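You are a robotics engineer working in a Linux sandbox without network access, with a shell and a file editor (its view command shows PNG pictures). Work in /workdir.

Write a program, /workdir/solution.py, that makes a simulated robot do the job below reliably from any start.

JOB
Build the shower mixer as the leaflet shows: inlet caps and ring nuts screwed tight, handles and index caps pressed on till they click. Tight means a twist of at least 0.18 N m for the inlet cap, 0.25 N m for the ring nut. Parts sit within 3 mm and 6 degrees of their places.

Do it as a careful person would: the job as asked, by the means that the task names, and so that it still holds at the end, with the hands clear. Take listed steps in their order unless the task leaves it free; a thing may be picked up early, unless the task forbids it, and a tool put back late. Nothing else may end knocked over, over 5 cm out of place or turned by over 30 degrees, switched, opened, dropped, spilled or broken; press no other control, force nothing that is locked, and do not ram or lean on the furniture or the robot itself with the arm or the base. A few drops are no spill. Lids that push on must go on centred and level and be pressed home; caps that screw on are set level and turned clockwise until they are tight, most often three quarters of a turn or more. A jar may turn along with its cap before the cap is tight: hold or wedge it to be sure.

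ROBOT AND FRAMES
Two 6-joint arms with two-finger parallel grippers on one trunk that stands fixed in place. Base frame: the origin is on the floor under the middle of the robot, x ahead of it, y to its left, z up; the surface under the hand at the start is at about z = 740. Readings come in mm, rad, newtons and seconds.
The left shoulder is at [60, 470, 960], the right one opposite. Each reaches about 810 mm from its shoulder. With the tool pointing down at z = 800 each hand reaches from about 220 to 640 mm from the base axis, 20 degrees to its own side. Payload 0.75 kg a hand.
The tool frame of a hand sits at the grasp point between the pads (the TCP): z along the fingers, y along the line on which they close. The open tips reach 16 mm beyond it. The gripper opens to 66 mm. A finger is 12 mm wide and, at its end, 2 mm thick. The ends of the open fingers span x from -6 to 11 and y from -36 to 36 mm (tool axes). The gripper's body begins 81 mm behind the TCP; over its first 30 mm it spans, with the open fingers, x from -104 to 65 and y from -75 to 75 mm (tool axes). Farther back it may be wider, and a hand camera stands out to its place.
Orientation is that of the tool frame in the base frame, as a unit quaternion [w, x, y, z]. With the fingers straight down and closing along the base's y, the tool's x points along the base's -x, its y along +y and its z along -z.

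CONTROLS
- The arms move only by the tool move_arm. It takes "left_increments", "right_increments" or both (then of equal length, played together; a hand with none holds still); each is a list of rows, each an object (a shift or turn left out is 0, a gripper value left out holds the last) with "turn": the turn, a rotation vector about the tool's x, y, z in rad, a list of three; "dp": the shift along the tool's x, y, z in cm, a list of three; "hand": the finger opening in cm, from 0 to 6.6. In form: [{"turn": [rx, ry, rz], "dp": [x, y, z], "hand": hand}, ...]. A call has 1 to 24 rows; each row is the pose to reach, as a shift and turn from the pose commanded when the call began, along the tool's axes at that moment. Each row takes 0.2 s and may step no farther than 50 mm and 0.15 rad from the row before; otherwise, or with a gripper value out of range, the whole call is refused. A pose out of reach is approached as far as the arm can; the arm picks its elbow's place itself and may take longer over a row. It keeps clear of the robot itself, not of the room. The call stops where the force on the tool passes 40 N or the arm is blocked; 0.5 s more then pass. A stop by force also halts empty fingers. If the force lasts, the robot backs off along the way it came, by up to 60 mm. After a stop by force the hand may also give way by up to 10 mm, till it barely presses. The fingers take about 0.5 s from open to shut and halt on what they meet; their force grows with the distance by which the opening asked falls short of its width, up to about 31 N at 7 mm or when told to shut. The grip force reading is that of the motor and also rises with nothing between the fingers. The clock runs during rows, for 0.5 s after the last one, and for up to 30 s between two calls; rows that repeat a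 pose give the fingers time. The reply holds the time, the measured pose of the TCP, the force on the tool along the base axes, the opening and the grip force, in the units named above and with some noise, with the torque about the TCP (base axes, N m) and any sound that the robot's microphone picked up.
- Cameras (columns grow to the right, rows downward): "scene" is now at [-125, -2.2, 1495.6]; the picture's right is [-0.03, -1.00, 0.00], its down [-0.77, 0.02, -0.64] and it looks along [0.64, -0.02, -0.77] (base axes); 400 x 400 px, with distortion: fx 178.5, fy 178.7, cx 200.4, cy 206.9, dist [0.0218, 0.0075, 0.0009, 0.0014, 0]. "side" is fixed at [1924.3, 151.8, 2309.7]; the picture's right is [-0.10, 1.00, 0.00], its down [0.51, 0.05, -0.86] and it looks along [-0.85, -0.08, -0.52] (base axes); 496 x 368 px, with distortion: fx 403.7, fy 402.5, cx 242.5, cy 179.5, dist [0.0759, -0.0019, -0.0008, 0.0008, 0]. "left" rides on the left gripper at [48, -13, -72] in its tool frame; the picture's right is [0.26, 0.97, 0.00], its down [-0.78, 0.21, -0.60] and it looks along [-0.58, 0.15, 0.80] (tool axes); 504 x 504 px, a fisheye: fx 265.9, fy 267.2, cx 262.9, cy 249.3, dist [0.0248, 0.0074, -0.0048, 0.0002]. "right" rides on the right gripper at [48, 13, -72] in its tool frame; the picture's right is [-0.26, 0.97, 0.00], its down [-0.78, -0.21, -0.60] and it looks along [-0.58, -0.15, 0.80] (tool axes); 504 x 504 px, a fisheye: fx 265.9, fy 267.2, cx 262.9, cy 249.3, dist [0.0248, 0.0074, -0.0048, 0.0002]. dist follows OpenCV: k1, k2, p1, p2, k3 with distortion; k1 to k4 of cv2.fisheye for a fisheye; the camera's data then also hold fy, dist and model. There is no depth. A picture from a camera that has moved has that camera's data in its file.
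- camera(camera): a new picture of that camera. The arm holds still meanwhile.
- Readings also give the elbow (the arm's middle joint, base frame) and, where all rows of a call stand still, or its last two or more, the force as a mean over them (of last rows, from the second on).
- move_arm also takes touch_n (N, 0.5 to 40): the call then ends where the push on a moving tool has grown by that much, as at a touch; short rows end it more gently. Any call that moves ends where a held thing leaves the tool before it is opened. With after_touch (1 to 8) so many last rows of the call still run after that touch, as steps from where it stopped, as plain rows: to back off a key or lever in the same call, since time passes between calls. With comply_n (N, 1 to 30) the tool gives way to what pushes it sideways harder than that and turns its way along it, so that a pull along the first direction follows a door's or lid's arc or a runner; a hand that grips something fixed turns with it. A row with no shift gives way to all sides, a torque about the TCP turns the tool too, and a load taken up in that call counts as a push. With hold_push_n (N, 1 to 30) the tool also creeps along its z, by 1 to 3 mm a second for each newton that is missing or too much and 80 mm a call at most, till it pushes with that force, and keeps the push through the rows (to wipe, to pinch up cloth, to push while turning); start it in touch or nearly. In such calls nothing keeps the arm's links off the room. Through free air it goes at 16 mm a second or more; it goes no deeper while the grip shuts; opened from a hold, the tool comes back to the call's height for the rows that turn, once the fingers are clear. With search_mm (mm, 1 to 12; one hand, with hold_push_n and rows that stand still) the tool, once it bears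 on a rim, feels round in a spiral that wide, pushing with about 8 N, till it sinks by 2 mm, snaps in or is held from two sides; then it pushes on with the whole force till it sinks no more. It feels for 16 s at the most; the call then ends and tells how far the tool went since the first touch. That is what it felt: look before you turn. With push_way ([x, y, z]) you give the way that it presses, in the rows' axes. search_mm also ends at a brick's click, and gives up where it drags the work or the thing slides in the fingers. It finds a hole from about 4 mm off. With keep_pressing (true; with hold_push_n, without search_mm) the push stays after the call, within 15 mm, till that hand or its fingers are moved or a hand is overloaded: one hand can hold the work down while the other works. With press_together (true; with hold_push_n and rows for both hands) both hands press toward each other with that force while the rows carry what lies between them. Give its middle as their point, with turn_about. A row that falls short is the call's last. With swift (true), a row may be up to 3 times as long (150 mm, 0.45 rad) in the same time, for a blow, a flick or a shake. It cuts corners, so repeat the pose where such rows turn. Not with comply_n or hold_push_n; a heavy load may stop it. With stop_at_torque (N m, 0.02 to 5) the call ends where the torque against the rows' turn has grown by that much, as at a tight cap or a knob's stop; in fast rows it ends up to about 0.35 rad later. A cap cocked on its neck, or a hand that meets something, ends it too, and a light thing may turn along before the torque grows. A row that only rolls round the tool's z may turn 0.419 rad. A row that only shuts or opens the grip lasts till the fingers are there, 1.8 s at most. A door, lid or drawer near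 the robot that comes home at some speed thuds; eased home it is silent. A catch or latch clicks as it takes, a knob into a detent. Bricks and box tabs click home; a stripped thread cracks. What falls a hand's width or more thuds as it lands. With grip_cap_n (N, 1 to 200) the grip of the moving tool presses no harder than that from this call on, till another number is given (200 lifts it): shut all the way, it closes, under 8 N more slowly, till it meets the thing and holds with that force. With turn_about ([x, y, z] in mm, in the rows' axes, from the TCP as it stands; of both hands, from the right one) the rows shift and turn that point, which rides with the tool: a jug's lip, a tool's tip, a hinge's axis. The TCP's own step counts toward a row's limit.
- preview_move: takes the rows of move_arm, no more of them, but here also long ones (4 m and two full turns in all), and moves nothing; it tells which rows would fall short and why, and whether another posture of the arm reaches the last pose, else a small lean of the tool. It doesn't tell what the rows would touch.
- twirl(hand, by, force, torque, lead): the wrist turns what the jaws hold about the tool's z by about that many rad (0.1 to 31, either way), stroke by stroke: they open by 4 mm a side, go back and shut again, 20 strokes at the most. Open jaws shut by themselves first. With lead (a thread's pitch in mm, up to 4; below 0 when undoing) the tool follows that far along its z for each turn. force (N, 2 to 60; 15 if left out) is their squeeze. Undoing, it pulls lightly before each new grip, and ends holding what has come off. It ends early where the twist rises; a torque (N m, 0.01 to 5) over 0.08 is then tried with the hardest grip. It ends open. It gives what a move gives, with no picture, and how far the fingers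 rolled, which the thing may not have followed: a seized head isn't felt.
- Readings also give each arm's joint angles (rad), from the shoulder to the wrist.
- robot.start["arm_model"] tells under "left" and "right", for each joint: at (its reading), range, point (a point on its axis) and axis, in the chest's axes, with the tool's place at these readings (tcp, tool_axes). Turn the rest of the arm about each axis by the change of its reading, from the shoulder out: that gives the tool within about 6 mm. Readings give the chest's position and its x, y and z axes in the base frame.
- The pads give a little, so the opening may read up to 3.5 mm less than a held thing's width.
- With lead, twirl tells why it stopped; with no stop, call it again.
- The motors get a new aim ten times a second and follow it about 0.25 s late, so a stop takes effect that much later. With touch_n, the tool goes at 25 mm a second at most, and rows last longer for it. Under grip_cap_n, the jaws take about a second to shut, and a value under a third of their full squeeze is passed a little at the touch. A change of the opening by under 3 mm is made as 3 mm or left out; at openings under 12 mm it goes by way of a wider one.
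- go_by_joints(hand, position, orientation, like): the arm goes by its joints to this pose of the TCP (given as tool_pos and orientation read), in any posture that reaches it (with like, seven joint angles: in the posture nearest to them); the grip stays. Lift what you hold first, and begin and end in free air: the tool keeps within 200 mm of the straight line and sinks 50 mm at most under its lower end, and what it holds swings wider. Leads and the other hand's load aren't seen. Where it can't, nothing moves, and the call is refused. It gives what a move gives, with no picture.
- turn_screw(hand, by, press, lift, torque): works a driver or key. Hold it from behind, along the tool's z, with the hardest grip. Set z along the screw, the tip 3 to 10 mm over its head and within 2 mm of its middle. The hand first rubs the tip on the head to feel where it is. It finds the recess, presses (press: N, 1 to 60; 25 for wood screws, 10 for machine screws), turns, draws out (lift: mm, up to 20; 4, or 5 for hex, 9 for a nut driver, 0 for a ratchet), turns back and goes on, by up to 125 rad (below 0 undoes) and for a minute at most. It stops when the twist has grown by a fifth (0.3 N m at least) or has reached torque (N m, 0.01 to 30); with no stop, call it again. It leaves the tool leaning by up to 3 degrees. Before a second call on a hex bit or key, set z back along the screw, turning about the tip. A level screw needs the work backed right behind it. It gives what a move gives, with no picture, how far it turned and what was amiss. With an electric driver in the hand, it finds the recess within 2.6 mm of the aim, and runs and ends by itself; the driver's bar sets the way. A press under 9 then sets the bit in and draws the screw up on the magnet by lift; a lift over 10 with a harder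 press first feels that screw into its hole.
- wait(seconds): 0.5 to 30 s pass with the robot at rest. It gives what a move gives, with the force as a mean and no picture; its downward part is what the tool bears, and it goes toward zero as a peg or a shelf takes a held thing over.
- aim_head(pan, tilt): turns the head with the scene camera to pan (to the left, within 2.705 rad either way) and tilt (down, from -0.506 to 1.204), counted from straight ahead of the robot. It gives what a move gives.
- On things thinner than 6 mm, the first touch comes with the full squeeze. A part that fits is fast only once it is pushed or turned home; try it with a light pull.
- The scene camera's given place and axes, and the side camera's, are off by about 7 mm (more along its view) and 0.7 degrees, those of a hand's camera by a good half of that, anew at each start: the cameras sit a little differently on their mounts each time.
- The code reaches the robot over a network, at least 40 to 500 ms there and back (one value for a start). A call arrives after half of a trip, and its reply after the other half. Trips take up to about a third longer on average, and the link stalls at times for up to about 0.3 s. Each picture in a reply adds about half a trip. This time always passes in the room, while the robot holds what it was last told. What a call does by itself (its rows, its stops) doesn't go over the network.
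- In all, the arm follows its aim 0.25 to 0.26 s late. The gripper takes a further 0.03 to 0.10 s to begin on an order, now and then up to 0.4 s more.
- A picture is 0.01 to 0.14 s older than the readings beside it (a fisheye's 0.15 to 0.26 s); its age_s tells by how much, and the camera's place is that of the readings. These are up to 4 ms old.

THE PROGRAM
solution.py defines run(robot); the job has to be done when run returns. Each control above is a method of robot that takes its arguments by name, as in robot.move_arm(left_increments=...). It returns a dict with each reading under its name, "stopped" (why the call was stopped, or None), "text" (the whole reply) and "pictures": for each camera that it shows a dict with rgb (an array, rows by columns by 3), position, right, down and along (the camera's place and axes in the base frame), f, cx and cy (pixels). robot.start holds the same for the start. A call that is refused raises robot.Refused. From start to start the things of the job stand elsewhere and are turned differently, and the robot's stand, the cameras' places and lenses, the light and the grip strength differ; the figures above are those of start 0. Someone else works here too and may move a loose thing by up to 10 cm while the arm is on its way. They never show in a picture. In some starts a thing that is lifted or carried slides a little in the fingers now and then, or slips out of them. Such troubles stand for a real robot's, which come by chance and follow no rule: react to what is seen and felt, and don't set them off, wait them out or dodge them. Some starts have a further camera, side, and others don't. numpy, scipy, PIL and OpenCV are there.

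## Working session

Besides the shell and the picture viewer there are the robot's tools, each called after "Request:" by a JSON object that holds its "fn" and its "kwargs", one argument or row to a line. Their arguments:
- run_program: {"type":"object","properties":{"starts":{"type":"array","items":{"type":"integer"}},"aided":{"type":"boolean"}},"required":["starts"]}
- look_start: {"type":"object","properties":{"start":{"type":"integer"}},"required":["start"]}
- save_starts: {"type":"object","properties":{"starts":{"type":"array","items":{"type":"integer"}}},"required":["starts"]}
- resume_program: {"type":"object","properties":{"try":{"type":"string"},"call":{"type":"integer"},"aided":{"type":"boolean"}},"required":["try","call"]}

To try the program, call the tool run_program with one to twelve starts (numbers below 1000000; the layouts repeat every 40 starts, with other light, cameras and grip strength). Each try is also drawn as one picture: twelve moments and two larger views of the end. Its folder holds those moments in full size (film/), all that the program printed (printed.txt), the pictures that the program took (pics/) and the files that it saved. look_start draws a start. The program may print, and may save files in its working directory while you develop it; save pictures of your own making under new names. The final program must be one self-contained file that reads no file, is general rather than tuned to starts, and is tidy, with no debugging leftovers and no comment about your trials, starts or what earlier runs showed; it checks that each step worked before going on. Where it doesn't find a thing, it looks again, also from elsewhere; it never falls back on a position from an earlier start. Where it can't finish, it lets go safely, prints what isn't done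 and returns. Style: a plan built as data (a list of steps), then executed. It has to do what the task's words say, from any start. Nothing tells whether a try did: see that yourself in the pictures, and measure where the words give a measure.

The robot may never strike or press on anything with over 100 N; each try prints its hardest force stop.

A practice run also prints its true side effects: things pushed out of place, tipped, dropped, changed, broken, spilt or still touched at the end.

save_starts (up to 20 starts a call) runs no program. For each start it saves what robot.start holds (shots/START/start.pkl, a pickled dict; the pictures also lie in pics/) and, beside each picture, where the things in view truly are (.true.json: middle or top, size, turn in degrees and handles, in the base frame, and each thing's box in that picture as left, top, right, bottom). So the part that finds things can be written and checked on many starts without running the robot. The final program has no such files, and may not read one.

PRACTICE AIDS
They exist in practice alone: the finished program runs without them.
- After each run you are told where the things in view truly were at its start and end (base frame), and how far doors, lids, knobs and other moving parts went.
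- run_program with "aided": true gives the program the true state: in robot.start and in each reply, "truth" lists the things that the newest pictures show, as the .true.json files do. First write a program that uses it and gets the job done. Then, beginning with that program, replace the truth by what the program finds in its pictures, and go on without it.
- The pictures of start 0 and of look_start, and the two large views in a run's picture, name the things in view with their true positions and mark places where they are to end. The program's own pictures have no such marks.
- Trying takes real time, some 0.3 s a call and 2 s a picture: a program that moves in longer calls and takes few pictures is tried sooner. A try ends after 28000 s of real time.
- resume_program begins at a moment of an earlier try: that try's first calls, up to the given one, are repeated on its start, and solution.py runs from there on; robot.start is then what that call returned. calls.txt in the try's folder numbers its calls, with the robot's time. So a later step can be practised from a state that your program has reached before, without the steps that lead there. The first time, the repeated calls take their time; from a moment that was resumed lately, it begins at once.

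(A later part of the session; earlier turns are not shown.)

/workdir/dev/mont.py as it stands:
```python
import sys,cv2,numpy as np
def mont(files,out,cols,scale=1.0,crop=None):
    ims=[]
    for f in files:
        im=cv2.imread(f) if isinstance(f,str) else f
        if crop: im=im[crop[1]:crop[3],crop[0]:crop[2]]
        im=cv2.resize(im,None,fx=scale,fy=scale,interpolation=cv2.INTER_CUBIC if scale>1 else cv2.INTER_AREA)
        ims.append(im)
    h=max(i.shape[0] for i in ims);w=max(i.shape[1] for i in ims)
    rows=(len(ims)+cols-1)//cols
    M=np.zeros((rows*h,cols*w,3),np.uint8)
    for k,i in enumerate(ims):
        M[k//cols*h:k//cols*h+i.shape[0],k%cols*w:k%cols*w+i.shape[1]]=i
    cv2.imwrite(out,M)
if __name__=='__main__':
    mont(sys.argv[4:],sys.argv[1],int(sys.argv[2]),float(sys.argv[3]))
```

```bash
cd /workdir; cat src/g_job.py; cat dev/harness.py
```

```text
# ---------------------------------------------------------------- the job

WORK_SPOT = np.array([303.0, 18.0, TABLE])
SPARE_SPOTS = {"left": np.array([320.0, 240.0, TABLE]), "right": np.array([315.0, -215.0, TABLE])}
LOOKOUTS = [(540, 300, 0.1), (690, 290, 0.4), (600, 450, 0.2), (570, 120, 0.2), (360, 270, 0), (350, 50, 0)]
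TRAVEL = TABLE + 125
TIPS = np.array([3.1, 0.0, 16.0])


def direction(heading):
    return np.array([math.cos(heading), math.sin(heading), 0.0])


def carrying(held, foot, heading, lean=(0, 0, 0)):
    """The tool's pose that holds a part with its foot at a point, upright but for a lean."""
    R = rot(EZ * heading) @ DOWN
    R = rot(lean) @ turn_between(R @ held[:3, 2], EZ) @ R
    return pose(R, foot - R @ held[:3, 3])


def heading_for(held, heading, yaw):
    """The tool's heading nearest to this one at which a held part's x axis lies along a yaw."""
    return heading + wrap(2 * (yaw - yaw_of(carrying(held, np.zeros(3), heading) @ held))) / 2


class Job:
    """What is known of the mixer and its parts, and the skills that build it.

    Each arm keeps its own idea of where the body stands, as its own camera shows it."""

    def __init__(self, robot):
        self.arms = {side: Arm(robot, side) for side in ("left", "right")}
        self.body = {}
        self.built = []
        self.parts = {side: [] for side in self.arms}
        self.surveyed = set()
        self.load = None

    @property
    def assembly(self):
        shape = BODY
        for step in self.built:
            shape = shape.joined(KINDS[step.part].shape, np.array([*step.at, JOINS[step.part].home]))
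        return shape

    @property
    def top(self):
        return max([TOWER_TOP] + [JOINS[step.part].home + KINDS[step.part].height for step in self.built])

    # getting about

    def hanging(self, arm):
        """How far the fingertips, or what they hold, reach below the tool's point."""
        return 18.0 if self.load is None else max(18.0, -(arm.tool[:3, :3] @ self.load[1][:3, 3])[2] + 5)

    def rise(self, arm, height=TRAVEL, step=25.0):
        """Straight up till everything in the hand is above a height."""
        up = height + self.hanging(arm) - arm.tool[2, 3]
        if up > 4:
            arm.go(moved(arm.tool, EZ * min(up, 12)), moved(arm.tool, EZ * up), step=step)
        arm.resync()

    def travel(self, arm, goal, hand=None):
        """Up, across and down to a pose; near goals are approached directly."""
        if norm((goal - arm.tool)[:2, 3]) < 25:
            return arm.go(goal, hand=hand)
        level = TRAVEL + self.hanging(arm)
        arm.go(*(moved(T, EZ * (level - T[2, 3])) for T in (arm.tool, goal) if T[2, 3] < level), goal, hand=hand, step=35)

    def park(self, arm):
        self.travel(arm, pose(DOWN, (300, arm.way * 340, 960)), OPEN)

    def take_turn(self, side):
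        """The arm of this side, with the other one out of its way."""
        for arm in self.arms.values():
            if arm.side != side and norm(arm.tool[:3, 3] - (300, arm.way * 340, 960)) > 40:
                self.park(arm)
        return self.arms[side]

    # the body

    def find_body(self, arm):
        """Look for the bare body from one place after another."""
        for x, y, heading in ((380, 110, -0.6), (470, 130, -0.5), (400, 30, -0.9), (310, 90, -0.9), (430, 220, -0.2)):
            self.travel(arm, pose(rot(EZ * arm.way * heading) @ DOWN, (x, arm.way * y, 930)), OPEN)
            view = arm.look()
            fit = search_body(view) if arm.white is not None or arm.find_fingers(view) else None
            if fit:
                return upright(view.pose @ fit.pose)
        raise Trouble("the mixer body is nowhere to be seen")

    def calibrate(self, arm, body):
        """Look at the bare body from several sides to learn how far the arm's readings are off."""
        arm.forget_body(body)
        good = 0
        for swing, back, lean in [(0, 130, 0), (1.1, 120, 0), (0.3, 100, 0.35), (-1.1, 120, 0.1), (-0.3, 90, 0)] * 3:
            p = np.r_[body[:2, 3], TABLE + 35]
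            near = arm.stretch(arm.over(p, 0, back, math.inf)) < 590
            self.travel(arm, arm.over(p, swing * (1 if near else 0.6), back, 575, lean))
            view = arm.look()
            fit = search_body(view)
            if fit is None:
                body = self.find_body(arm)
                continue
            if arm.calibrate(view, fit) > 40:
                arm.forget_body(view.pose @ fit.pose)
            else:
                good += 1
            body = upright(view.pose @ fit.pose)
            if good == 5:
                log(arm.side, 'cal', fit.support, body[:3, 3], np.degrees(arm.state[:6]))  # DEV
                self.body[arm.side] = body
                return body
        raise Trouble(f"the {arm.side} hand's pictures of the body do not agree")

    def drag_body(self, arm, body, x):
        """Pull the body toward the work spot by the wall of the tower at x; returns its new pose."""
        top = apply(body, (x, 0, TOWER_TOP))
        grasp, wall = arm.over(top, 0, 0, 570), 14.6 if x < 0 else 13.6
        wall = min((wall * way * grasp[:3, 1] for way in (-1, 1)),
                   key=lambda w: abs(np.cross(top + w - body[:3, 3], WORK_SPOT - body[:3, 3])[2]))
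        inward = grasp[:3, 0] * [1, 1, 0] * 4.5 * math.hypot(*grasp[:2, 2])
        grasp = pose(grasp[:3, :3], top + wall - EZ * 9 - inward) @ pose(None, -TIPS)
        self.travel(arm, moved(grasp, EZ * 40), 22)
        view = arm.look()
        fit = search_body(view)
        shift = apply(view.pose @ fit.pose, (x, 0, TOWER_TOP)) - top if fit else np.full(3, math.inf)
        if norm(shift) < 15:
            grasp = moved(grasp, shift)
            arm.go(moved(grasp, EZ * 14))
            arm.settle(moved(grasp, EZ * 14), 1.2, 2, tries=8)
            arm.push(grasp, step=6)
            if between(arm.tool, grasp)[2] > -6:
                arm.shut()
                way = (WORK_SPOT - body[:3, 3]) * [1, 1, 0]
                if arm.gap < 12:
                    arm.push(*(moved(grasp, way * [k, k * k, 0] + unit(way) * 24) for k in (0.5, 1)), step=12)
            arm.release(18)
            self.rise(arm, TABLE + 80, 8)
        self.travel(arm, arm.over(WORK_SPOT + EZ * 35, 0, 130, 575), OPEN)
        view = arm.look()
        fit = search_body(view)
        return upright(view.pose @ fit.pose) if fit else self.find_body(arm)

    def draw_near(self, step, attempt):
        """Bring the body to where both hands can work on it straight from above."""
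        arm = self.take_turn("left")
        body = self.find_body(arm)
        if body[1, 3] < -10:
            arm = self.take_turn("right")
            body = self.find_body(arm)
        body = self.calibrate(arm, body)
        for _ in range(4):
            log('body at', body[:3, 3], truth_of('mixer body'))  # DEV
            if norm((WORK_SPOT - body[:3, 3])[:2]) < 24:
                break
            x = min((-TOWER_X, TOWER_X), key=lambda x: norm(apply(body, (x, 0, 0)) - arm.shoulder))
            body = self.drag_body(arm, body, x)
        if norm((WORK_SPOT - body[:3, 3])[:2]) > 40:
            raise Trouble("the mixer body does not come within reach")
        for side in sorted(self.arms, key=lambda side: side != arm.side):
            other = self.take_turn(side)
            self.calibrate(other, body if other is arm else self.find_body(other))

    def track_body(self, arm, view):
        """Bring this arm's idea of the body's pose up to date; tells whether the picture shows it."""
        shape, body = self.assembly, self.body[arm.side]
        prior = loose([4, 4, 1], [0.004, 0.004, 0.04])
        fit = view.fit(shape, inv(view.pose) @ body, prior, (8, 6, 4, 3, 2, 1.2, 0.8, 0.8))
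        log('      body fit', fit.support, fit.count, between(body, view.pose @ fit.pose)[[0, 1, 2, 5]] * [1, 1, 1, 57]); show('body', shape, fit)  # DEV
        if fit.support < 0.3:
            fit = max([fit] + refits(view, shape, body, [0.0], 0.2), key=lambda f: f.support)
            log('      body refit', fit.support, fit.count, between(body, view.pose @ fit.pose)[[0, 1, 2, 5]] * [1, 1, 1, 57])  # DEV
        if fit.support > 0.27:
            self.body[arm.side] = upright(view.pose @ fit.pose, (0, 0, 50))
        return fit.support > 0.27

    def regain_body(self, arm):
        """Look from farther off for a body that is no longer where it was."""
        body = self.body[arm.side]
        for swing in (0, 0.6, -0.6):
            self.travel(arm, arm.over(body[:3, 3] + EZ * 35, swing, 170, 575))
            view = arm.look()
            fit = max(refits(view, self.assembly, body, np.arange(-90, 91, 60.0), 0.6), key=lambda f: f.support, default=None)
            if fit and fit.support > 0.33:
                self.body[arm.side] = upright(view.pose @ fit.pose)
                return
        raise Trouble("the mixer body is nowhere to be seen")

    # finding and taking parts

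    def survey(self, arm):
        """Note the loose parts that the hand's camera shows."""
        view = arm.look()
        wanted = {step.part for step in PLAN[1:] if step not in self.built and KINDS[step.part].side == arm.side}
        seen = [s for s in spot_parts(view, sorted(wanted))
                if (np.abs(apply(inv(self.body[arm.side]), s.pose[:3, 3])[:2]) > (92, 70)).any()]
        log('      sees', *(f"{s.name} {s.score:.2f} {s.pose[:2, 3].round()}" for s in seen if s.score > 0.6))  # DEV
        self.parts[arm.side] = apart(seen + [s._replace(score=0.95 * s.score) for s in self.parts[arm.side]])
        return view, seen

    def look_out(self, arm, x, y, lean):
        self.travel(arm, arm.over(np.array([x, arm.way * y, TABLE]), 0, 170, 540, lean), OPEN)
        self.survey(arm)

    def examine(self, arm, sighting):
        """A close look at a sighted part: the picture and the part as it shows there, or None."""
        name, at = sighting.name, sighting.pose[:3, 3]
        goal = arm.over(at + EZ * KINDS[name].height, 0, 80 if name == PLATE else 55, lean=0.15)
        self.travel(arm, moved(goal, EZ * max(0, TRAY + 90 - goal[2, 3])), OPEN)
        self.parts[arm.side] = [s for s in self.parts[arm.side] if norm(s.pose[:3, 3] - at) > 20]
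        view, seen = self.survey(arm)
        for s in seen:
            if s.name == name and norm(s.pose[:3, 3] - at) < 30 and s.score * max(1, KINDS[name].rank) > 0.65:
                return view, s
        self.parts[arm.side] = [s for s in self.parts[arm.side] if s.name != name or norm(s.pose[:3, 3] - at) > 30]
        return None

    def locate(self, arm, name):
        """Find a part of this kind and hover over it: the picture and the sighting."""
        if arm.side not in self.surveyed:
            self.surveyed.add(arm.side)
            for spot in LOOKOUTS[:2]:
                self.look_out(arm, *spot)
        for spot in LOOKOUTS + [None]:
            for _ in range(2):
                likely = [s for s in self.parts[arm.side] if s.name == name and s.score * max(1, KINDS[name].rank) > 0.6]
                found = self.examine(arm, likely[0]) if likely else None
                if found:
                    return found
            if spot:
                self.look_out(arm, *spot)
        raise Trouble(f"no {name} is to be seen")

    def plan_grasp(self, arm, name, part, attempt, by_web):
        """The tool's pose and opening for taking a part: clear of its neighbours, leaning where the reach asks."""
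        kind = KINDS[name]
        point = part[:3, 3] + EZ * (kind.hold + 1.5 * by_web)
        if name == PLATE:
            swing = wrap(2 * (yaw_of(part) + by_web * math.pi / 2 - arm.bearing(point))) / 2
            return arm.over(point, swing, 0, 575 if by_web else math.inf) @ pose(None, -TIPS), 53 if by_web else OPEN
        gap = min(OPEN, max(kind.width + 15, 2 * kind.radius + 8))
        others = [s for s in self.parts[arm.side] if norm(s.pose[:3, 3] - part[:3, 3]) > 15 and s.score * KINDS[s.name].rank > 0.48]
        options = []
        for swing in np.arange(-1.2, 1.3, 0.2):
            T = arm.over(point, swing, 0, lean=0.12 if arm.side == "left" else 0.2) @ pose(None, -TIPS)
            if arm.joints_for(T) is not None:
                crowding = max(0, 7 - finger_clearance(T, gap, others))
                options.append((crowding + abs(swing - (0, 0.8, -0.8)[attempt % 3]) + 10 * (1 + T[2, 2]), T))
        if not options:
            raise Trouble(f"the {name} is out of reach")
        return min(options, key=lambda pair: pair[0])[1], gap

    def grasp(self, arm, name, view, part, attempt=0, by_web=False):
        """Take the part that this picture shows near a pose, lift it and check that it is held."""
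        kind = KINDS[name]
        prior = loose([4, 4, 2.5], [0.003, 0.003, 0.04 if name == PLATE else 0.001])
        fit = view.fit(kind.shape, inv(view.pose) @ part, prior, (2, 1.5, 1, 1))
        part = upright(view.pose @ fit.pose)
        log('   part fit', fit.support, part[:3, 3]); show(name, kind.shape, fit)  # DEV
        grasp, gap = self.plan_grasp(arm, name, part, attempt, by_web)
        above = EZ * (kind.height - kind.hold + 12)
        arm.go(moved(grasp, above + EZ * 12), moved(grasp, above), step=15, hand=gap)
        view = arm.look()
        prior = np.linalg.inv(np.linalg.inv(fit.info + prior) + np.linalg.inv(loose([1.5, 1.5, 0.5], 0.003)))
        fit = view.fit(kind.shape, inv(view.pose) @ part, prior, (5, 3, 2, 1.5, 1, 1))
        log('   part fit', fit.support, (view.pose @ fit.pose - part)[:3, 3], 'lean', math.acos(-grasp[2, 2]), 'swing', wrap(yaw_of(grasp) - math.pi - arm.bearing(grasp[:3, 3]))); show(name, kind.shape, fit)  # DEV
        if fit.support < 0.3:
            raise Trouble(f"the {name} is no longer where it was")
        now = upright(view.pose @ fit.pose)
        grasp = now @ inv(part) @ grasp
        spin = 0.02 if name == PLATE else 0.08
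        arm.settle(moved(grasp, above), 1.5 if name == PLATE else 2.5, 4, 0.03, spin, tries=6)
        arm.push(moved(grasp, EZ * 1.5), step=6)
        if between(arm.tool, grasp)[2] < -6:
            raise Trouble(f"the fingers do not get down beside the {name}")
        arm.settle(grasp, 1.2, 1.0, 0.025, spin, tries=10)
        held = inv(arm.tool) @ now
        held[1, 3] = 0
        arm.shut()
        self.parts[arm.side] = [s for s in self.parts[arm.side] if norm(s.pose[:3, 3] - now[:3, 3]) > 20]
        log('   gap', arm.gap)  # DEV
        if not (36 < arm.gap < 48 if by_web else -3.5 < arm.gap - kind.width < 2):
            raise Trouble(f"the fingers did not close on the {name}")
        self.load = name, held, arm.gap
        self.rise(arm, step=20)
        return self.check_hold(arm)

    def check_hold(self, arm):
        """A picture that confirms the part in the hand and tells how it sits there now."""
        name, held, gap = self.load
        if arm.gap < gap - 8:
            self.load = None
            raise Trouble(f"the {name} has slipped out of the fingers")
< truncated lines 297-350 >
...f.load[1], heading, yaw_of(body)) if step.part == PLATE else heading

    def line_up(self, arm, step):
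        """Bring the held part over its place, looking at both from two heights."""
        rim = JOINS[step.part].rim
        for z in (max(rim + 16, self.top + 8), rim + 8):
            for _ in range(3):
                self.travel(arm, carrying(self.load[1], *self.aim_at(arm, step, z)))
                before = self.body[arm.side]
                if not self.track_body(arm, self.check_hold(arm)):
                    self.regain_body(arm)
                elif norm(apply(before, (*step.at, 0)) - apply(self.body[arm.side], (*step.at, 0))) < 8:
                    break
            else:
                raise Trouble("the mixer body does not show clearly")

    def mate(self, arm, step, attempt):
        """Set the part on tilted, slide it till its low edge catches, right it and let it down.
        Tells whether it went on."""
        join, held = JOINS[step.part], self.load[1]
        rim, heading = self.aim_at(arm, step, join.rim)
        low = -direction(heading)
        if step.part == PLATE:
            low = np.cross(EZ, low)
            low *= np.sign(low @ (arm.shoulder - rim))
        axis = np.cross(EZ, low)
        aim, slide = rim + axis * (0, 0, 1, -1, 0)[attempt], join.slide * (1 + 0.15 * attempt)

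        def at(z, along=0.0, tilt=0.0):
            return carrying(held, aim + EZ * z + low * along, heading, axis * tilt)

        start = at(join.radius * join.tilt + 2.5, -slide, join.tilt)
        arm.go(moved(start, EZ * 3), start, step=3)
        arm.settle(start, 0.9, 1.5, 0.02, 0.008 if step.part == PLATE else 0.08, held[:3, 3])
        arm.push(at(-2.5, -slide, join.tilt), at(-6, slide, join.tilt), step=1.3)
        log('   mate', (arm.tool @ held)[:3, 3] - rim, arm.force)  # DEV
        arm.push(at(-8, np.sign(slide)), step=1.5, turn=0.025)
        depth, rest = (arm.tool @ held)[2, 3] - rim[2], join.rest - join.rim
        log('   mate', (arm.tool @ held)[:3, 3] - rim, arm.force)  # DEV
        if rest + 1 < depth < -1:
            depth = self.lower(arm, at, rim, -8, rest)
        if depth < max(rest + 1.5, rest / 2):
            return True
        peek(arm, step)  # DEV
        arm.push(at(10), step=4)
        return False

    def height_of(self, arm, step):
        """Look at a step's place: the height at which its part sits there, or None if it does not show."""
        kind, join = KINDS[step.part], JOINS[step.part]
        for _ in range(2):
            point = apply(self.body[arm.side], (*step.at, max(self.top, join.rim + kind.height) + 10))
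            self.travel(arm, arm.over(point, 0, 16, lean=0.15), OPEN)
            view = arm.look()
            view.in_front = [(kind.shape, inv(view.pose) @ self.body[arm.side] @ flat_pose(*step.at, join.rest))]
            if self.track_body(arm, view):
                break
            self.regain_body(arm)
        view.in_front = [(self.assembly, inv(view.pose) @ self.body[arm.side])] if step.part != PLATE else []
        prior = loose([0.5, 0.5, 3], [0.01, 0.01, 0.003])
        fits = [view.fit(kind.shape, inv(view.pose) @ self.body[arm.side] @ flat_pose(*step.at, z), prior, (3, 2, 1.2, 1))
                for z in np.arange(join.home, join.rim + 3, 3)]
        fit = max(fits, key=lambda f: f.support * math.sqrt(f.count))
        z = (inv(self.body[arm.side]) @ view.pose @ fit.pose)[2, 3]
        log('   height', z, fit.support, fit.count, [round(f.support, 2) for f in fits], relation(step)); show(step.part, kind.shape, fit)  # DEV
        return z if fit.support > 0.25 else None

    def put_on(self, step, attempt):
        """Fetch a part and put it on its place, unless it is there already; returns its arm."""
        arm, join = self.take_turn(KINDS[step.part].side), JOINS[step.part]
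        height = self.height_of(arm, step) if attempt else None
        if height is None or height > join.rest + 4:
            arm.clicked = False
            self.fetch(arm, step.part, attempt)
            for again in range(5):
                self.line_up(arm, step)
                if self.mate(arm, step, again):
                    break
            else:
                raise Trouble(f"the {step.part} does not go on")
            self.let_go(arm)
            height = self.height_of(arm, step)
            if height is None or height > join.rest + 4:
                log('NOT SEATED?')  # DEV
        return arm

    def screw_on(self, step, attempt):
        """Put a part on its thread and turn it clockwise, stroke by stroke, till it is tight."""
        arm, kind, join = self.put_on(step, attempt), KINDS[step.part], JOINS[step.part]
        point = apply(self.body[arm.side], (*step.at, join.home + 4.5))
        gap, tries = kind.width + 16, 0

        def at(roll, z=0.0):
            return pose(rot(EZ * (arm.bearing(point) + roll)) @ DOWN, point + EZ * z) @ pose(None, -TIPS)

        def turn(start, end, pace, **options):
            path = [arm.joints_for(at(start, -1.5))]
            for roll in np.linspace(start, end, math.ceil((start - end) / pace) + 1)[1:]:
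                path.append(arm.joints_for(at(roll, -1.5), path[-1]))
            return arm.follow(path, **options)

        arm.go(at(0, kind.height + 8), hand=gap)
        arm.settle(at(0, kind.height + 8), 2.5, 4, tries=5)
        for _ in range(9):
            offset = arm.joints_for(at(0))[5]
            arm.push(at(arm.q[5] - offset), step=5)
            arm.roll_to(2.85)
            arm.push(at(2.8 - offset))
            arm.settle(at(2.8 - offset))
            arm.shut()
            log('   regrip', arm.gap, offset)  # DEV
            if abs(arm.gap - kind.width + 1) > 3:
                raise Trouble(f"the fingers did not close on the {step.part}")
            stages = np.linspace(2.8, -2.45, 4) - offset
            if not all(turn(a, b, 0.13, rest=0, stop_at_torque=0.15) for a, b in zip(stages, stages[1:])):
                roll, twists = arm.q[5] - offset, []
                log('   stop at', _, roll, arm.moment[2])  # DEV
                for by in (0.0, 0.1, 0.2, 0.3):
                    turn(roll - by, roll - by - 0.1, 0.025)
                    twists.append(arm.moment[2])
                    log('      twist', arm.moment[2], arm.gap, arm.q[5], between(at(roll - by - 0.1), arm.tool)[:3], arm.force); peek(arm, step)  # DEV
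                tries += max(twists) > 0.15
                if max(twists) > join.twist + 0.1 or tries == 3:
                    break
            arm.play([arm.aim] * 2, gap)
        arm.play([arm.aim] * 2, gap)
        self.rise(arm, point[2] + max(kind.height, self.top - join.home) + 5, 8)
        height = self.height_of(arm, step)
        if not tries:
            raise Trouble(f"the {step.part} does not get tight")

    def press_on(self, step, attempt):
        """Put a part on and press it with the shut fingertips till it clicks."""
        arm, kind, join = self.put_on(step, attempt), KINDS[step.part], JOINS[step.part]
        touch = arm.over(apply(self.body[arm.side], (*step.at, join.rest + kind.height))) @ pose(None, -TIPS)
        arm.go(moved(touch, EZ * 12), hand=0)
        arm.go(moved(touch, EZ * 4), step=4)
        arm.settle(moved(touch, EZ * 4), 1.2, 2)
        drift = np.zeros(3)
        for depth in range(8, 50, 4):
            path = arm.route([moved(touch, drift - EZ * depth)], 8, 0.1)
            pressed = arm.follow(path[:1] + path[-1:])
            drift += 0.6 * between(arm.tool, touch)[:3] * [1, 1, 0]
            log('      press', depth, between(touch, arm.tool)[:3], arm.force, arm.clicked)  # DEV
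            if arm.clicked or not pressed or arm.force[2] > 34:
                break
        arm.push(moved(touch, EZ * 15), step=8)
        arm.resync()
        self.height_of(arm, step)
        if not arm.clicked:
            raise Trouble(f"the {step.part} does not click")

    def recover(self):
        """Free the hands after a mishap: stand down what is held, open and rise."""
        for arm in self.arms.values():
            if self.load and KINDS[self.load[0]].side == arm.side:
                if arm.gap > 5:
                    self.rise(arm)
                    self.set_down(arm)
                self.load = None
            if arm.tool[2, 3] < TRAVEL:
                arm.release(arm.gap + 14)
            self.rise(arm, step=12)


# ---------------------------------------------------------------- the plan

Step = namedtuple("Step", "skill part at")
NECKS, HOT, COLD = [(0, -NECK_Y), (0, NECK_Y)], (-TOWER_X, 0), (TOWER_X, 0)
PLAN = [
    Step(Job.draw_near, "mixer body", None),
    *(Step(Job.put_on, "mesh strainer", at) for at in NECKS),
    *(Step(Job.screw_on, "inlet cap", at) for at in NECKS),
    Step(Job.put_on, "red cartridge", HOT),
    Step(Job.put_on, "blue cartridge", COLD),
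    *(Step(Job.screw_on, "ring nut", at) for at in (HOT, COLD)),
    *(Step(Job.put_on, "chrome sleeve", at) for at in (HOT, COLD)),
    Step(Job.put_on, PLATE, (0, 0)),
    Step(Job.press_on, "red handle", HOT),
    Step(Job.press_on, "blue handle", COLD),
    Step(Job.press_on, "red index cap", HOT),
    Step(Job.press_on, "blue index cap", COLD),
]


def carry_out(job, step, mishaps):
    """Try a step a few times; tells whether it got done."""
    for attempt in range(4):
        try:
            step.skill(job, step, attempt)
            return True
        except mishaps as trouble:
            print(f"{step.part}: {trouble}")
            log('TROUBLE', trouble, relation(step))  # DEV
        try:
            job.recover()
        except mishaps as trouble:
            print(f"while freeing the hands: {trouble}")
            log('TROUBLE in recover', trouble)  # DEV
    return False


def run(robot):
    job, mishaps = Job(robot), (Trouble, robot.Refused)
    left = list(PLAN)
    job, left = dev_begin(job, left)  # DEV
    while left and carry_out(job, left[0], mishaps):
        step = left.pop(0)
        if step.at:
            job.built.append(step)
        dev_step(job, step, left)  # DEV
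    for arm in job.arms.values():
        try:
            job.park(arm)
        except mishaps as trouble:
            print(f"while clearing the hands: {trouble}")
    print("Not done: " + ", ".join(step.part for step in left) if left else "The mixer is built.")


import pickle, time, os
np.set_printoptions(suppress=True, linewidth=250, precision=1)
LOGF = open('log.txt', 'w'); SHOTS = []; TAG = ['']; PLAYS = []; REC = []; RESUME = {}; SUMMARY = []
def log(*a):
    print(REC[0].n, *[round(float(x), 2) if isinstance(x, (float, np.floating)) else x for x in a], file=LOGF, flush=True)
class Rec:
    def __init__(s, robot): s.r = robot; s.start = robot.start; s.Refused = robot.Refused; s.n = 0; s.truth = {}; s.note(robot.start)
    def note(s, r):
        s.last = r; s.clock = r['clock'] if 'clock' in r else s.clock
        seen = {}
        for t in r.get('truth') or []: seen.setdefault(t['name'], []).append(t)
        s.truth.update(seen)
    def __getattr__(s, name):
        f = getattr(s.r, name)
        def g(**kw):
            s.n += 1; r = f(**kw); s.note(r)
            if name != 'camera':
                extra = [l for l in r['text'].split('\n') if not l.startswith(('clock', 'left', 'right', 'chest', 'head', 'stops so far'))]
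                if extra or r['stopped']: log('   CALL', name, {k: v for k, v in kw.items() if k in ('stop_at_torque',)}, '|', ' / '.join(extra)[:200])
            return r
        return g
_look = Arm.look
def _rec_look(self):
    v = _look(self)
    pic = dict(self.robot.last['pictures'][self.side])
    SHOTS.append(dict(pic=pic, truth=self.robot.last.get('truth'), pose=v.pose, gap=v.gap, white=v.white, mount=self.mount, side=self.side, tag=TAG[0], call=self.robot.n, q=v.q, fits=[], built=list(BUILT), body=JOB[0].body.get(self.side)))
    return v
Arm.look = _rec_look
BUILT = []; JOB = []
def show(name, shape, fit): SHOTS[-1]['fits'].append((name, fit.pose))
_send = Arm.send
def _rec_send(self, rows, aim, **o):
    r = _send(self, rows, aim, **o)
    PLAYS.append(dict(side=self.side, aim=aim.copy(), q=self.q.copy(), F=self.force.copy(), M=self.moment.copy(), J=self.chain.forward(self.q)[1], tool=self.tool, tag=TAG[0], call=self.robot.n, stopped=self.stopped, gap=self.gap, o=o, clock=self.robot.clock, trail=self.trail.copy()))
    return r
Arm.send = _rec_send
def true_pose(t): return flat_pose(t['centre'][0], t['centre'][1], t['foot_top_z'][0], math.radians(t['yaw']))
def truth_of(name): return [(t['centre'], t['yaw']) for t in REC[0].truth.get(name, [])]
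def relation(step):
    T = REC[0].truth
    if not step.at or 'mixer body' not in T or step.part not in T: return ''
    B = true_pose(T['mixer body'][0]); p = apply(B, (*step.at, 0))
    t = min(T[step.part], key=lambda t: norm(t['centre'][:2] - p[:2]))
    return f"TRUE off {apply(inv(B), t['centre'])[:2] - step.at} z {np.array(t['foot_top_z']) - 740} tilt {t['tilt']} yaw {t['yaw']} body {B[:2, 3]} {math.degrees(yaw_of(B)):.0f}"
def peek(arm, step):
    if REC[0].truth: arm.look(); log('      peek', relation(step))
def dev_begin(job, left):
    robot = REC[0]; JOB.append(job)
    if RESUME:
        D = RESUME
        robot.n = D['n']; robot.truth = D['truth']
        for side, a in D['arms'].items():
            arm = job.arms[side]; arm.__dict__.update({k: v for k, v in a.items() if k != 'chain'}); arm.chain.__dict__.update(a['chain'])
        job.body = D['body']; job.surveyed = D['surveyed']; job.parts = {k: [Sighting(*s) for s in v] for k, v in D['parts'].items()}
        left = PLAN[D['done']:]; job.built = PLAN[1:D['done']]; BUILT[:] = [(s.part, s.at) for s in job.built]
    TAG[0] = left[0].part
    return job, left
def dev_step(job, step, left):
    robot = REC[0]; robot.wait(seconds=0.5); done = len(PLAN) - len(left); BUILT[:] = [(s.part, s.at) for s in job.built]
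    D = dict(start={k: v for k, v in robot.start.items() if k != 'truth'}, n=robot.n, truth=robot.truth, clock=robot.clock, done=done, body=job.body, surveyed=job.surveyed, parts={k: [tuple(s) for s in v] for k, v in job.parts.items()},
             arms={k: {**{a: b for a, b in v.__dict__.items() if a != 'robot'}, 'chain': v.chain.__dict__} for k, v in job.arms.items()})
    pickle.dump(D, open(f'ck_{done}.pkl', 'wb'))
    log('DONE', done, step.part, 't=%.0f' % robot.clock, relation(step))
    TAG[0] = left[0].part if left else 'end'
    if done >= STOP_AFTER: left.clear()
RESUME_FILES = []; STOP_AFTER = 99
_run = run
def run(robot):
    REC.append(Rec(robot))
    if robot.start['clock'] > 0.5:
        RESUME.update(min((pickle.load(open(f, 'rb')) for f in RESUME_FILES), key=lambda D: abs(D['clock'] - robot.start['clock']))); REC[0].start = RESUME['start']
    try: _run(REC[0])
    except Exception:
        import traceback; log(traceback.format_exc()); print(traceback.format_exc()[-400:])
    pickle.dump(PLAYS, open('plays.pkl', 'wb')); pickle.dump(SHOTS, open('shots.pkl', 'wb'))
```

```bash
cd /workdir; sed -n 290,356p src/g_job.py; cat dev/st.py dev/mock.py dev/common.py dev/v3.py; ls runs; du -sh runs; df -h . | tail -1
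```

```text
    def check_hold(self, arm):
        """A picture that confirms the part in the hand and tells how it sits there now."""
        name, held, gap = self.load
        if arm.gap < gap - 8:
            self.load = None
            raise Trouble(f"the {name} has slipped out of the fingers")
        view = arm.look()
        fit = fit_held(view, arm.mount, name, held)
        log('      held fit', fit.support, fit.count, twist(inv(held) @ arm.mount @ fit.pose) * [1, 1, 1, 57, 57, 57], arm.gap); show(name, KINDS[name].shape, fit)  # DEV
        if fit.support < 0.22:
            raise Trouble(f"the {name} does not sit in the fingers as it should")
        self.load = name, arm.mount @ fit.pose, gap
        view.in_front = [(KINDS[name].shape, fit.pose)]
        return view

    def set_down(self, arm):
        """Stand the part in the hand on a free spot of the table and let go of it."""
        name, held, gap = self.load
        spot = SPARE_SPOTS[arm.side]
        heading = heading_for(held, arm.bearing(spot), math.pi / 2) if name == PLATE else arm.bearing(spot)
        self.travel(arm, carrying(held, spot + EZ * 15, heading))
        self.lower(arm, lambda z: carrying(held, spot + EZ * z, heading), spot, 5, -1)
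        self.parts[arm.side].insert(0, Sighting(1.0, name, upright(arm.tool @ held)))
        self.let_go(arm)

    def let_go(self, arm):
        name, held, gap = self.load
        self.load = None
        arm.release(gap + 14)
        self.rise(arm, (arm.tool @ held)[2, 3] + KINDS[name].height + 8, 8)

    def fetch(self, arm, name, attempt):
        """Take a part from wherever it stands. The plate is too far off to be held across its width
        at once: it is first brought near by the web between its holes."""
        view, sighting = self.locate(arm, name)
        if name == PLATE and norm(sighting.pose[:3, 3] - SPARE_SPOTS[arm.side]) > 60:
            self.grasp(arm, name, view, sighting.pose, by_web=True)
            self.set_down(arm)
            view, sighting = self.locate(arm, name)
        self.grasp(arm, name, view, sighting.pose, attempt)

    # putting parts on

    def lower(self, arm, at, origin, z, goal):
        """Let the held part down in stages, through the poses at(z), till it is at the goal or stays
        behind; heights count from origin. Returns the height that it got to."""
        while True:
            z = max(z - 6, goal - 6)
            arm.push(at(z), turn=0.05)
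            reached = (arm.tool @ self.load[1])[2, 3] - origin[2]
            log('      lower', z, (arm.tool @ self.load[1])[:3, 3] - origin, arm.force)  # DEV
            if reached < goal + 1 or reached > z + 6 or z <= goal - 6:
                return reached

    def aim_at(self, arm, step, z):
        """The point at a height over a step's place, and the heading of the tool that brings the part there."""
        body = self.body[arm.side]
        point = apply(body, (*step.at, z))
        heading = arm.bearing(point)
        return point, heading_for(self.load[1], heading, yaw_of(body)) if step.part == PLATE else heading

    def line_up(self, arm, step):
        """Bring the held part over its place, looking at both from two heights."""
        rim = JOINS[step.part].rim
        for z in (max(rim + 16, self.top + 8), rim + 8):
            for _ in range(3):
import sys,re,glob,collections,numpy as np
np.set_printoptions(suppress=True,linewidth=200,precision=2)
D=collections.defaultdict(lambda:collections.defaultdict(list))
def vec(s):return np.array(s.split(),float)
for f in sorted(sum((glob.glob(f'/workdir/runs/{a}*/log.txt') for a in sys.argv[1:]),[])):
    cur=collections.defaultdict(list);t0=0
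    for l in open(f):
        w=l.split()
        if len(w)<3:continue
        if w[1]=='DONE':
            name=re.search(r'DONE \d+ (.*?) t=(\d+)',l);n=name.group(1).replace('red ','').replace('blue ','');cur['t']=[int(name.group(2))-t0];t0=int(name.group(2))
            cur['mates']=[len(cur['mate'])//2]
            for k,v in cur.items():D[n][k]+=v
            cur=collections.defaultdict(list)
        elif w[2]=='fit':cur[w[1]].append(float(w[3]))
        elif w[1]=='mate':cur['mate'].append(0)
        elif w[1]=='settle':cur['settle'].append(int(w[2]))
        elif w[1]=='height':
            m=re.search(r'z \[(.*?)\]',l)
            if m:
                z=vec(m.group(1))[0]
                if z>20:cur['hz'].append(float(w[2])-z);cur['hs'].append(float(w[3]))
for n,d in D.items():
    if 'mixer' in n:print(n,np.mean(d['t']));continue
    q=lambda k:np.percentile(d[k],[0,10,50]) if d[k] else ''
    print(n[:12],'t',round(np.mean(d['t'])),'mates',np.bincount(d['mates'])[1:],'part',q('part'),'held',q('held'),'body',q('body'),'settle %.1f'%np.mean(d['settle']),'hz',np.percentile(d['hz'],[0,50,100]) if d['hz'] else '','hs',q('hs'))
exec(open("common.py").read())
import io,contextlib
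LOG=[]
def log(*a):LOG.append(a)
show=peek=dev_step=lambda *a:None
relation=truth_of=lambda *a:''
dev_begin=lambda job,left:(JOB.append(job) or job,left)
class Mock:
    class Refused(Exception):pass
    def __init__(s,st):
        s.start=pickle.load(open(f'/workdir/shots/{st}/start.pkl','rb'));s.t=0;s.n=0;s.pics=0
        s.ch={k:Chain(s.start,k) for k in('left','right')};s.q={k:np.array(s.start[k+'_joint angles'])[JOINTS] for k in s.ch};s.gap={k:66. for k in s.ch};s.turned=0
        s.cmd={k:s.ch[k].forward(s.q[k])[0] for k in s.ch}
        s.body=truth(st,'mixer body')[0];s.parts=[Sighting(.9,n,T) for n in KINDS for T in truth(st,n)]
        while sum(p.name=='mesh strainer' for p in s.parts)<2:s.parts.append(Sighting(.9,'mesh strainer',flat_pose(470,470+len(s.parts),744)))
    def reply(s,stopped=None):
        r=dict(stopped=stopped,text='heard: snap')
        for k in s.ch:
            T=s.ch[k].forward(s.q[k])[0]
            r.update({k+'_finger_gap':s.gap[k],k+'_force':[0,0,0],k+'_moment':[0,0,.5],k+'_joint angles':np.insert(s.q[k],2,0),k+'_orientation':Rotation.from_matrix(T[:3,:3]).as_quat()[[3,0,1,2]],k+'_tool_pos':T[:3,3]})
        return r
    def move_arm(s,stop_at_torque=None,**kw):
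        (key,rows),=kw.items();k=key.split('_')[0];assert 1<=len(rows)<=24;T0=s.cmd[k];prev=np.eye(4);s.n+=1;s.t+=.2*len(rows)+.8
        for r in rows:
            D=nudge(np.r_[np.array(r.get('dp',[0,0,0]))*10,r['turn']]);d=twist(inv(prev)@D);prev=D
            assert norm(d[:3])<50 and(norm(d[3:])<.15 or norm(d[:5])<1e-6 and abs(d[5])<.419),d
            s.q[k]=s.ch[k].solve(T0@D,s.q[k]);assert s.q[k] is not None
            if 'hand' in r:
                if r['hand']>0:s.gap[k]=r['hand']*10
                elif s.gap[k]!=WIDTH[0]:
                    s.gap[k]=WIDTH[0]
                    if WIDTH[0]==8:s.body=flat_pose(*(WORK_SPOT+np.random.uniform(-15,15,3)*[1,1,0]),np.random.uniform(-3,3))
        s.cmd[k]=T0@D
        s.turned+=bool(stop_at_torque)
        return s.reply('torque' if stop_at_torque and s.turned%11==0 else None)
    def go_by_joints(s,**kw):return s.reply()
class V:
    def __init__(s,arm):s.pose=arm.tool@arm.mount;s.arm=arm;R.pics+=1;R.t+=.3
    def fit(s,shape,T,*a):return Fit(T,np.eye(6),.9,300)
Arm.look=lambda a:V(a);Arm.find_fingers=lambda a,v:True;Arm.calibrate=lambda a,v,f:1.
_i=Arm.__init__
def init(a,*x):_i(a,*x);a.trail*=0
Arm.__init__=init
search_body=lambda v:Fit(inv(v.pose)@R.body,np.eye(6),.9,300)
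spot_parts=lambda v,names:[p for p in R.parts if p.name in names]
fit_held=lambda v,m,n,h:Fit(inv(m)@h,None,.9,100)
_g=Job.grasp;LEAN={}
def g(j,arm,name,view,part,attempt=0,by_web=False):
    WIDTH[0]=40 if by_web else KINDS[name].width-1;R.parts=[p for p in R.parts if norm(p.pose[:3,3]-part[:3,3])>10];r=_g(j,arm,name,view,part,attempt,by_web)
    LEAN.setdefault(name+'w'*by_web,[]).append(math.acos(min(1,-j.load[1][2,2])));return r
Job.grasp=g
_s=Job.set_down
def sd(j,arm):_s(j,arm);R.parts.append(j.parts[arm.side][0])
Job.set_down=sd
for st in map(int,sys.argv[1:]):
    R=Mock(st);WIDTH=[8];JOB=[];LOG.clear();o=io.StringIO()
    with contextlib.redirect_stdout(o):run(R)
    print(st,R.n,R.pics,round(R.t),o.getvalue().strip().replace('\n',' | ')[:300])
for n,v in LEAN.items():print(n,np.round([np.mean(v),np.max(v)],2),end='; ')
import sys,pickle,glob,json,time,os
sys.path.insert(0,'/workdir/dev')
def _load(names):
    for f in names: exec(compile(open(f).read(),f,'exec'),globals())
_load(sorted(glob.glob('/workdir/src/[a-z]_*.py')))
from mont import mont
np.set_printoptions(suppress=True,linewidth=200,precision=2)
def pics(run):
    out=[]
    for k,e in pickle.load(open(f'/workdir/runs/{run}/log.pkl','rb')):
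        if k=='pic':
            p=dict(list(e['reply']['pictures'].values())[0]);p['truth']=e['reply'].get('truth');p['last']=e['last'];p['tag']=e['tag'];p['side']=e['side'];out.append(p)
    return out
def truth(start,name):
    T={}
    for f in glob.glob(f'/workdir/shots/{start}/pics/*.true.json'):
        for t in json.load(open(f))['things']:
            if t['name']==name:T[tuple(t['centre'])]=flat_pose(t['centre'][0],t['centre'][1],t['foot_top_z'][0],np.radians(t['yaw']))
    return list(T.values())
def draw(view,items,box=None,s=3,gamma=1,flip=False):
    if box is None: box=(0,0,view.raw.shape[1],view.raw.shape[0])
    elif box=='auto':
        uv=np.vstack([view.outline(sh,T)[1] for sh,T in items]+[np.zeros((0,2))])
        if len(uv)==0: uv=np.array([[100,100],[400,400]])
        lo=np.maximum(uv.min(0)-15,0).astype(int);hi=(uv.max(0)+15).astype(int);box=(*lo,*hi)
        if s>20: s=s/max(hi-lo)
    im=(255*(view.raw[box[1]:box[3],box[0]:box[2],::-1]/255.)**gamma).astype(np.uint8)
    im=cv2.resize(im,None,fx=s,fy=s,interpolation=cv2.INTER_CUBIC)
    for sh,T in items:
        X,uv,n,w,ids,place,h=view.peaks(sh,T,3)
        if not len(X):continue
        vote=(h*np.exp(-0.5*(place/0.8)**2)).max(1)
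        for u,v in zip(uv,vote):
            cv2.circle(im,tuple(np.rint(((u-box[:2]+.5)*s-.5)*8).astype(int).tolist()),8,(0,255,0) if v>0.35 else (255,0,255),-1,cv2.LINE_AA,3)
    return im
def grid(p,box,s,name=None,gamma=1):
    im=cv2.resize((255*(p['rgb'][box[1]:box[3],box[0]:box[2],::-1]/255.)**gamma).astype(np.uint8),None,fx=s,fy=s,interpolation=cv2.INTER_CUBIC)
    if name:cv2.imwrite(name,im)
    return im
def shots(run):
    out=pickle.load(open(f'/workdir/runs/{run}/shots.pkl','rb'))
    return out
def mkview(s):
    v=View(s['pic'],s['white']);v.pose=s['pose'];v.gap=s['gap'];v.q=s['q'];v.mount=s['mount'];v.bare=v.blind.copy();v.blind|=finger_mask(v,s['mount'],s['gap']);return v
def tpose(t): return flat_pose(t['centre'][0],t['centre'][1],t['foot_top_z'][0],np.radians(t['yaw']))
from common import *
S=shots(sys.argv[1]);ims=[]
a,b=int(sys.argv[2]),int(sys.argv[3])
for s in S:
    if a<=s['call']<=b:
        v=mkview(s);it=[(BODY if n=='body' else KINDS[n].shape,T) for n,T in s['fits']]
        im=draw(v,it,(60,20,460,400),1.0 if len(sys.argv)<5 else float(sys.argv[4]));cv2.putText(im,f"{s['call']} {s['tag']}",(5,15),0,0.5,(0,0,255),1);ims.append(im)
mont(ims[:12],'m.png',4)
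002_start1
004_start0
005_start0
006_start0
007_start0
007_start1
007_start12
007_start22
007_start34
007_start4
008_start0
008_start16
008_start8
009_start16
010_start16
010_start3
010_start8
011_start3
012_start16
012_start3
012_start8
013_start3
014_start16
014_start3
014_start8
015_start16
016_start21
016_start3
016_start30
016_start8
017_start1
017_start12
017_start22
017_start30
018_start1
018_start12
018_start22
018_start30
2.3G	runs
/dev/vda        252G  4.0G   78G   5% /
```

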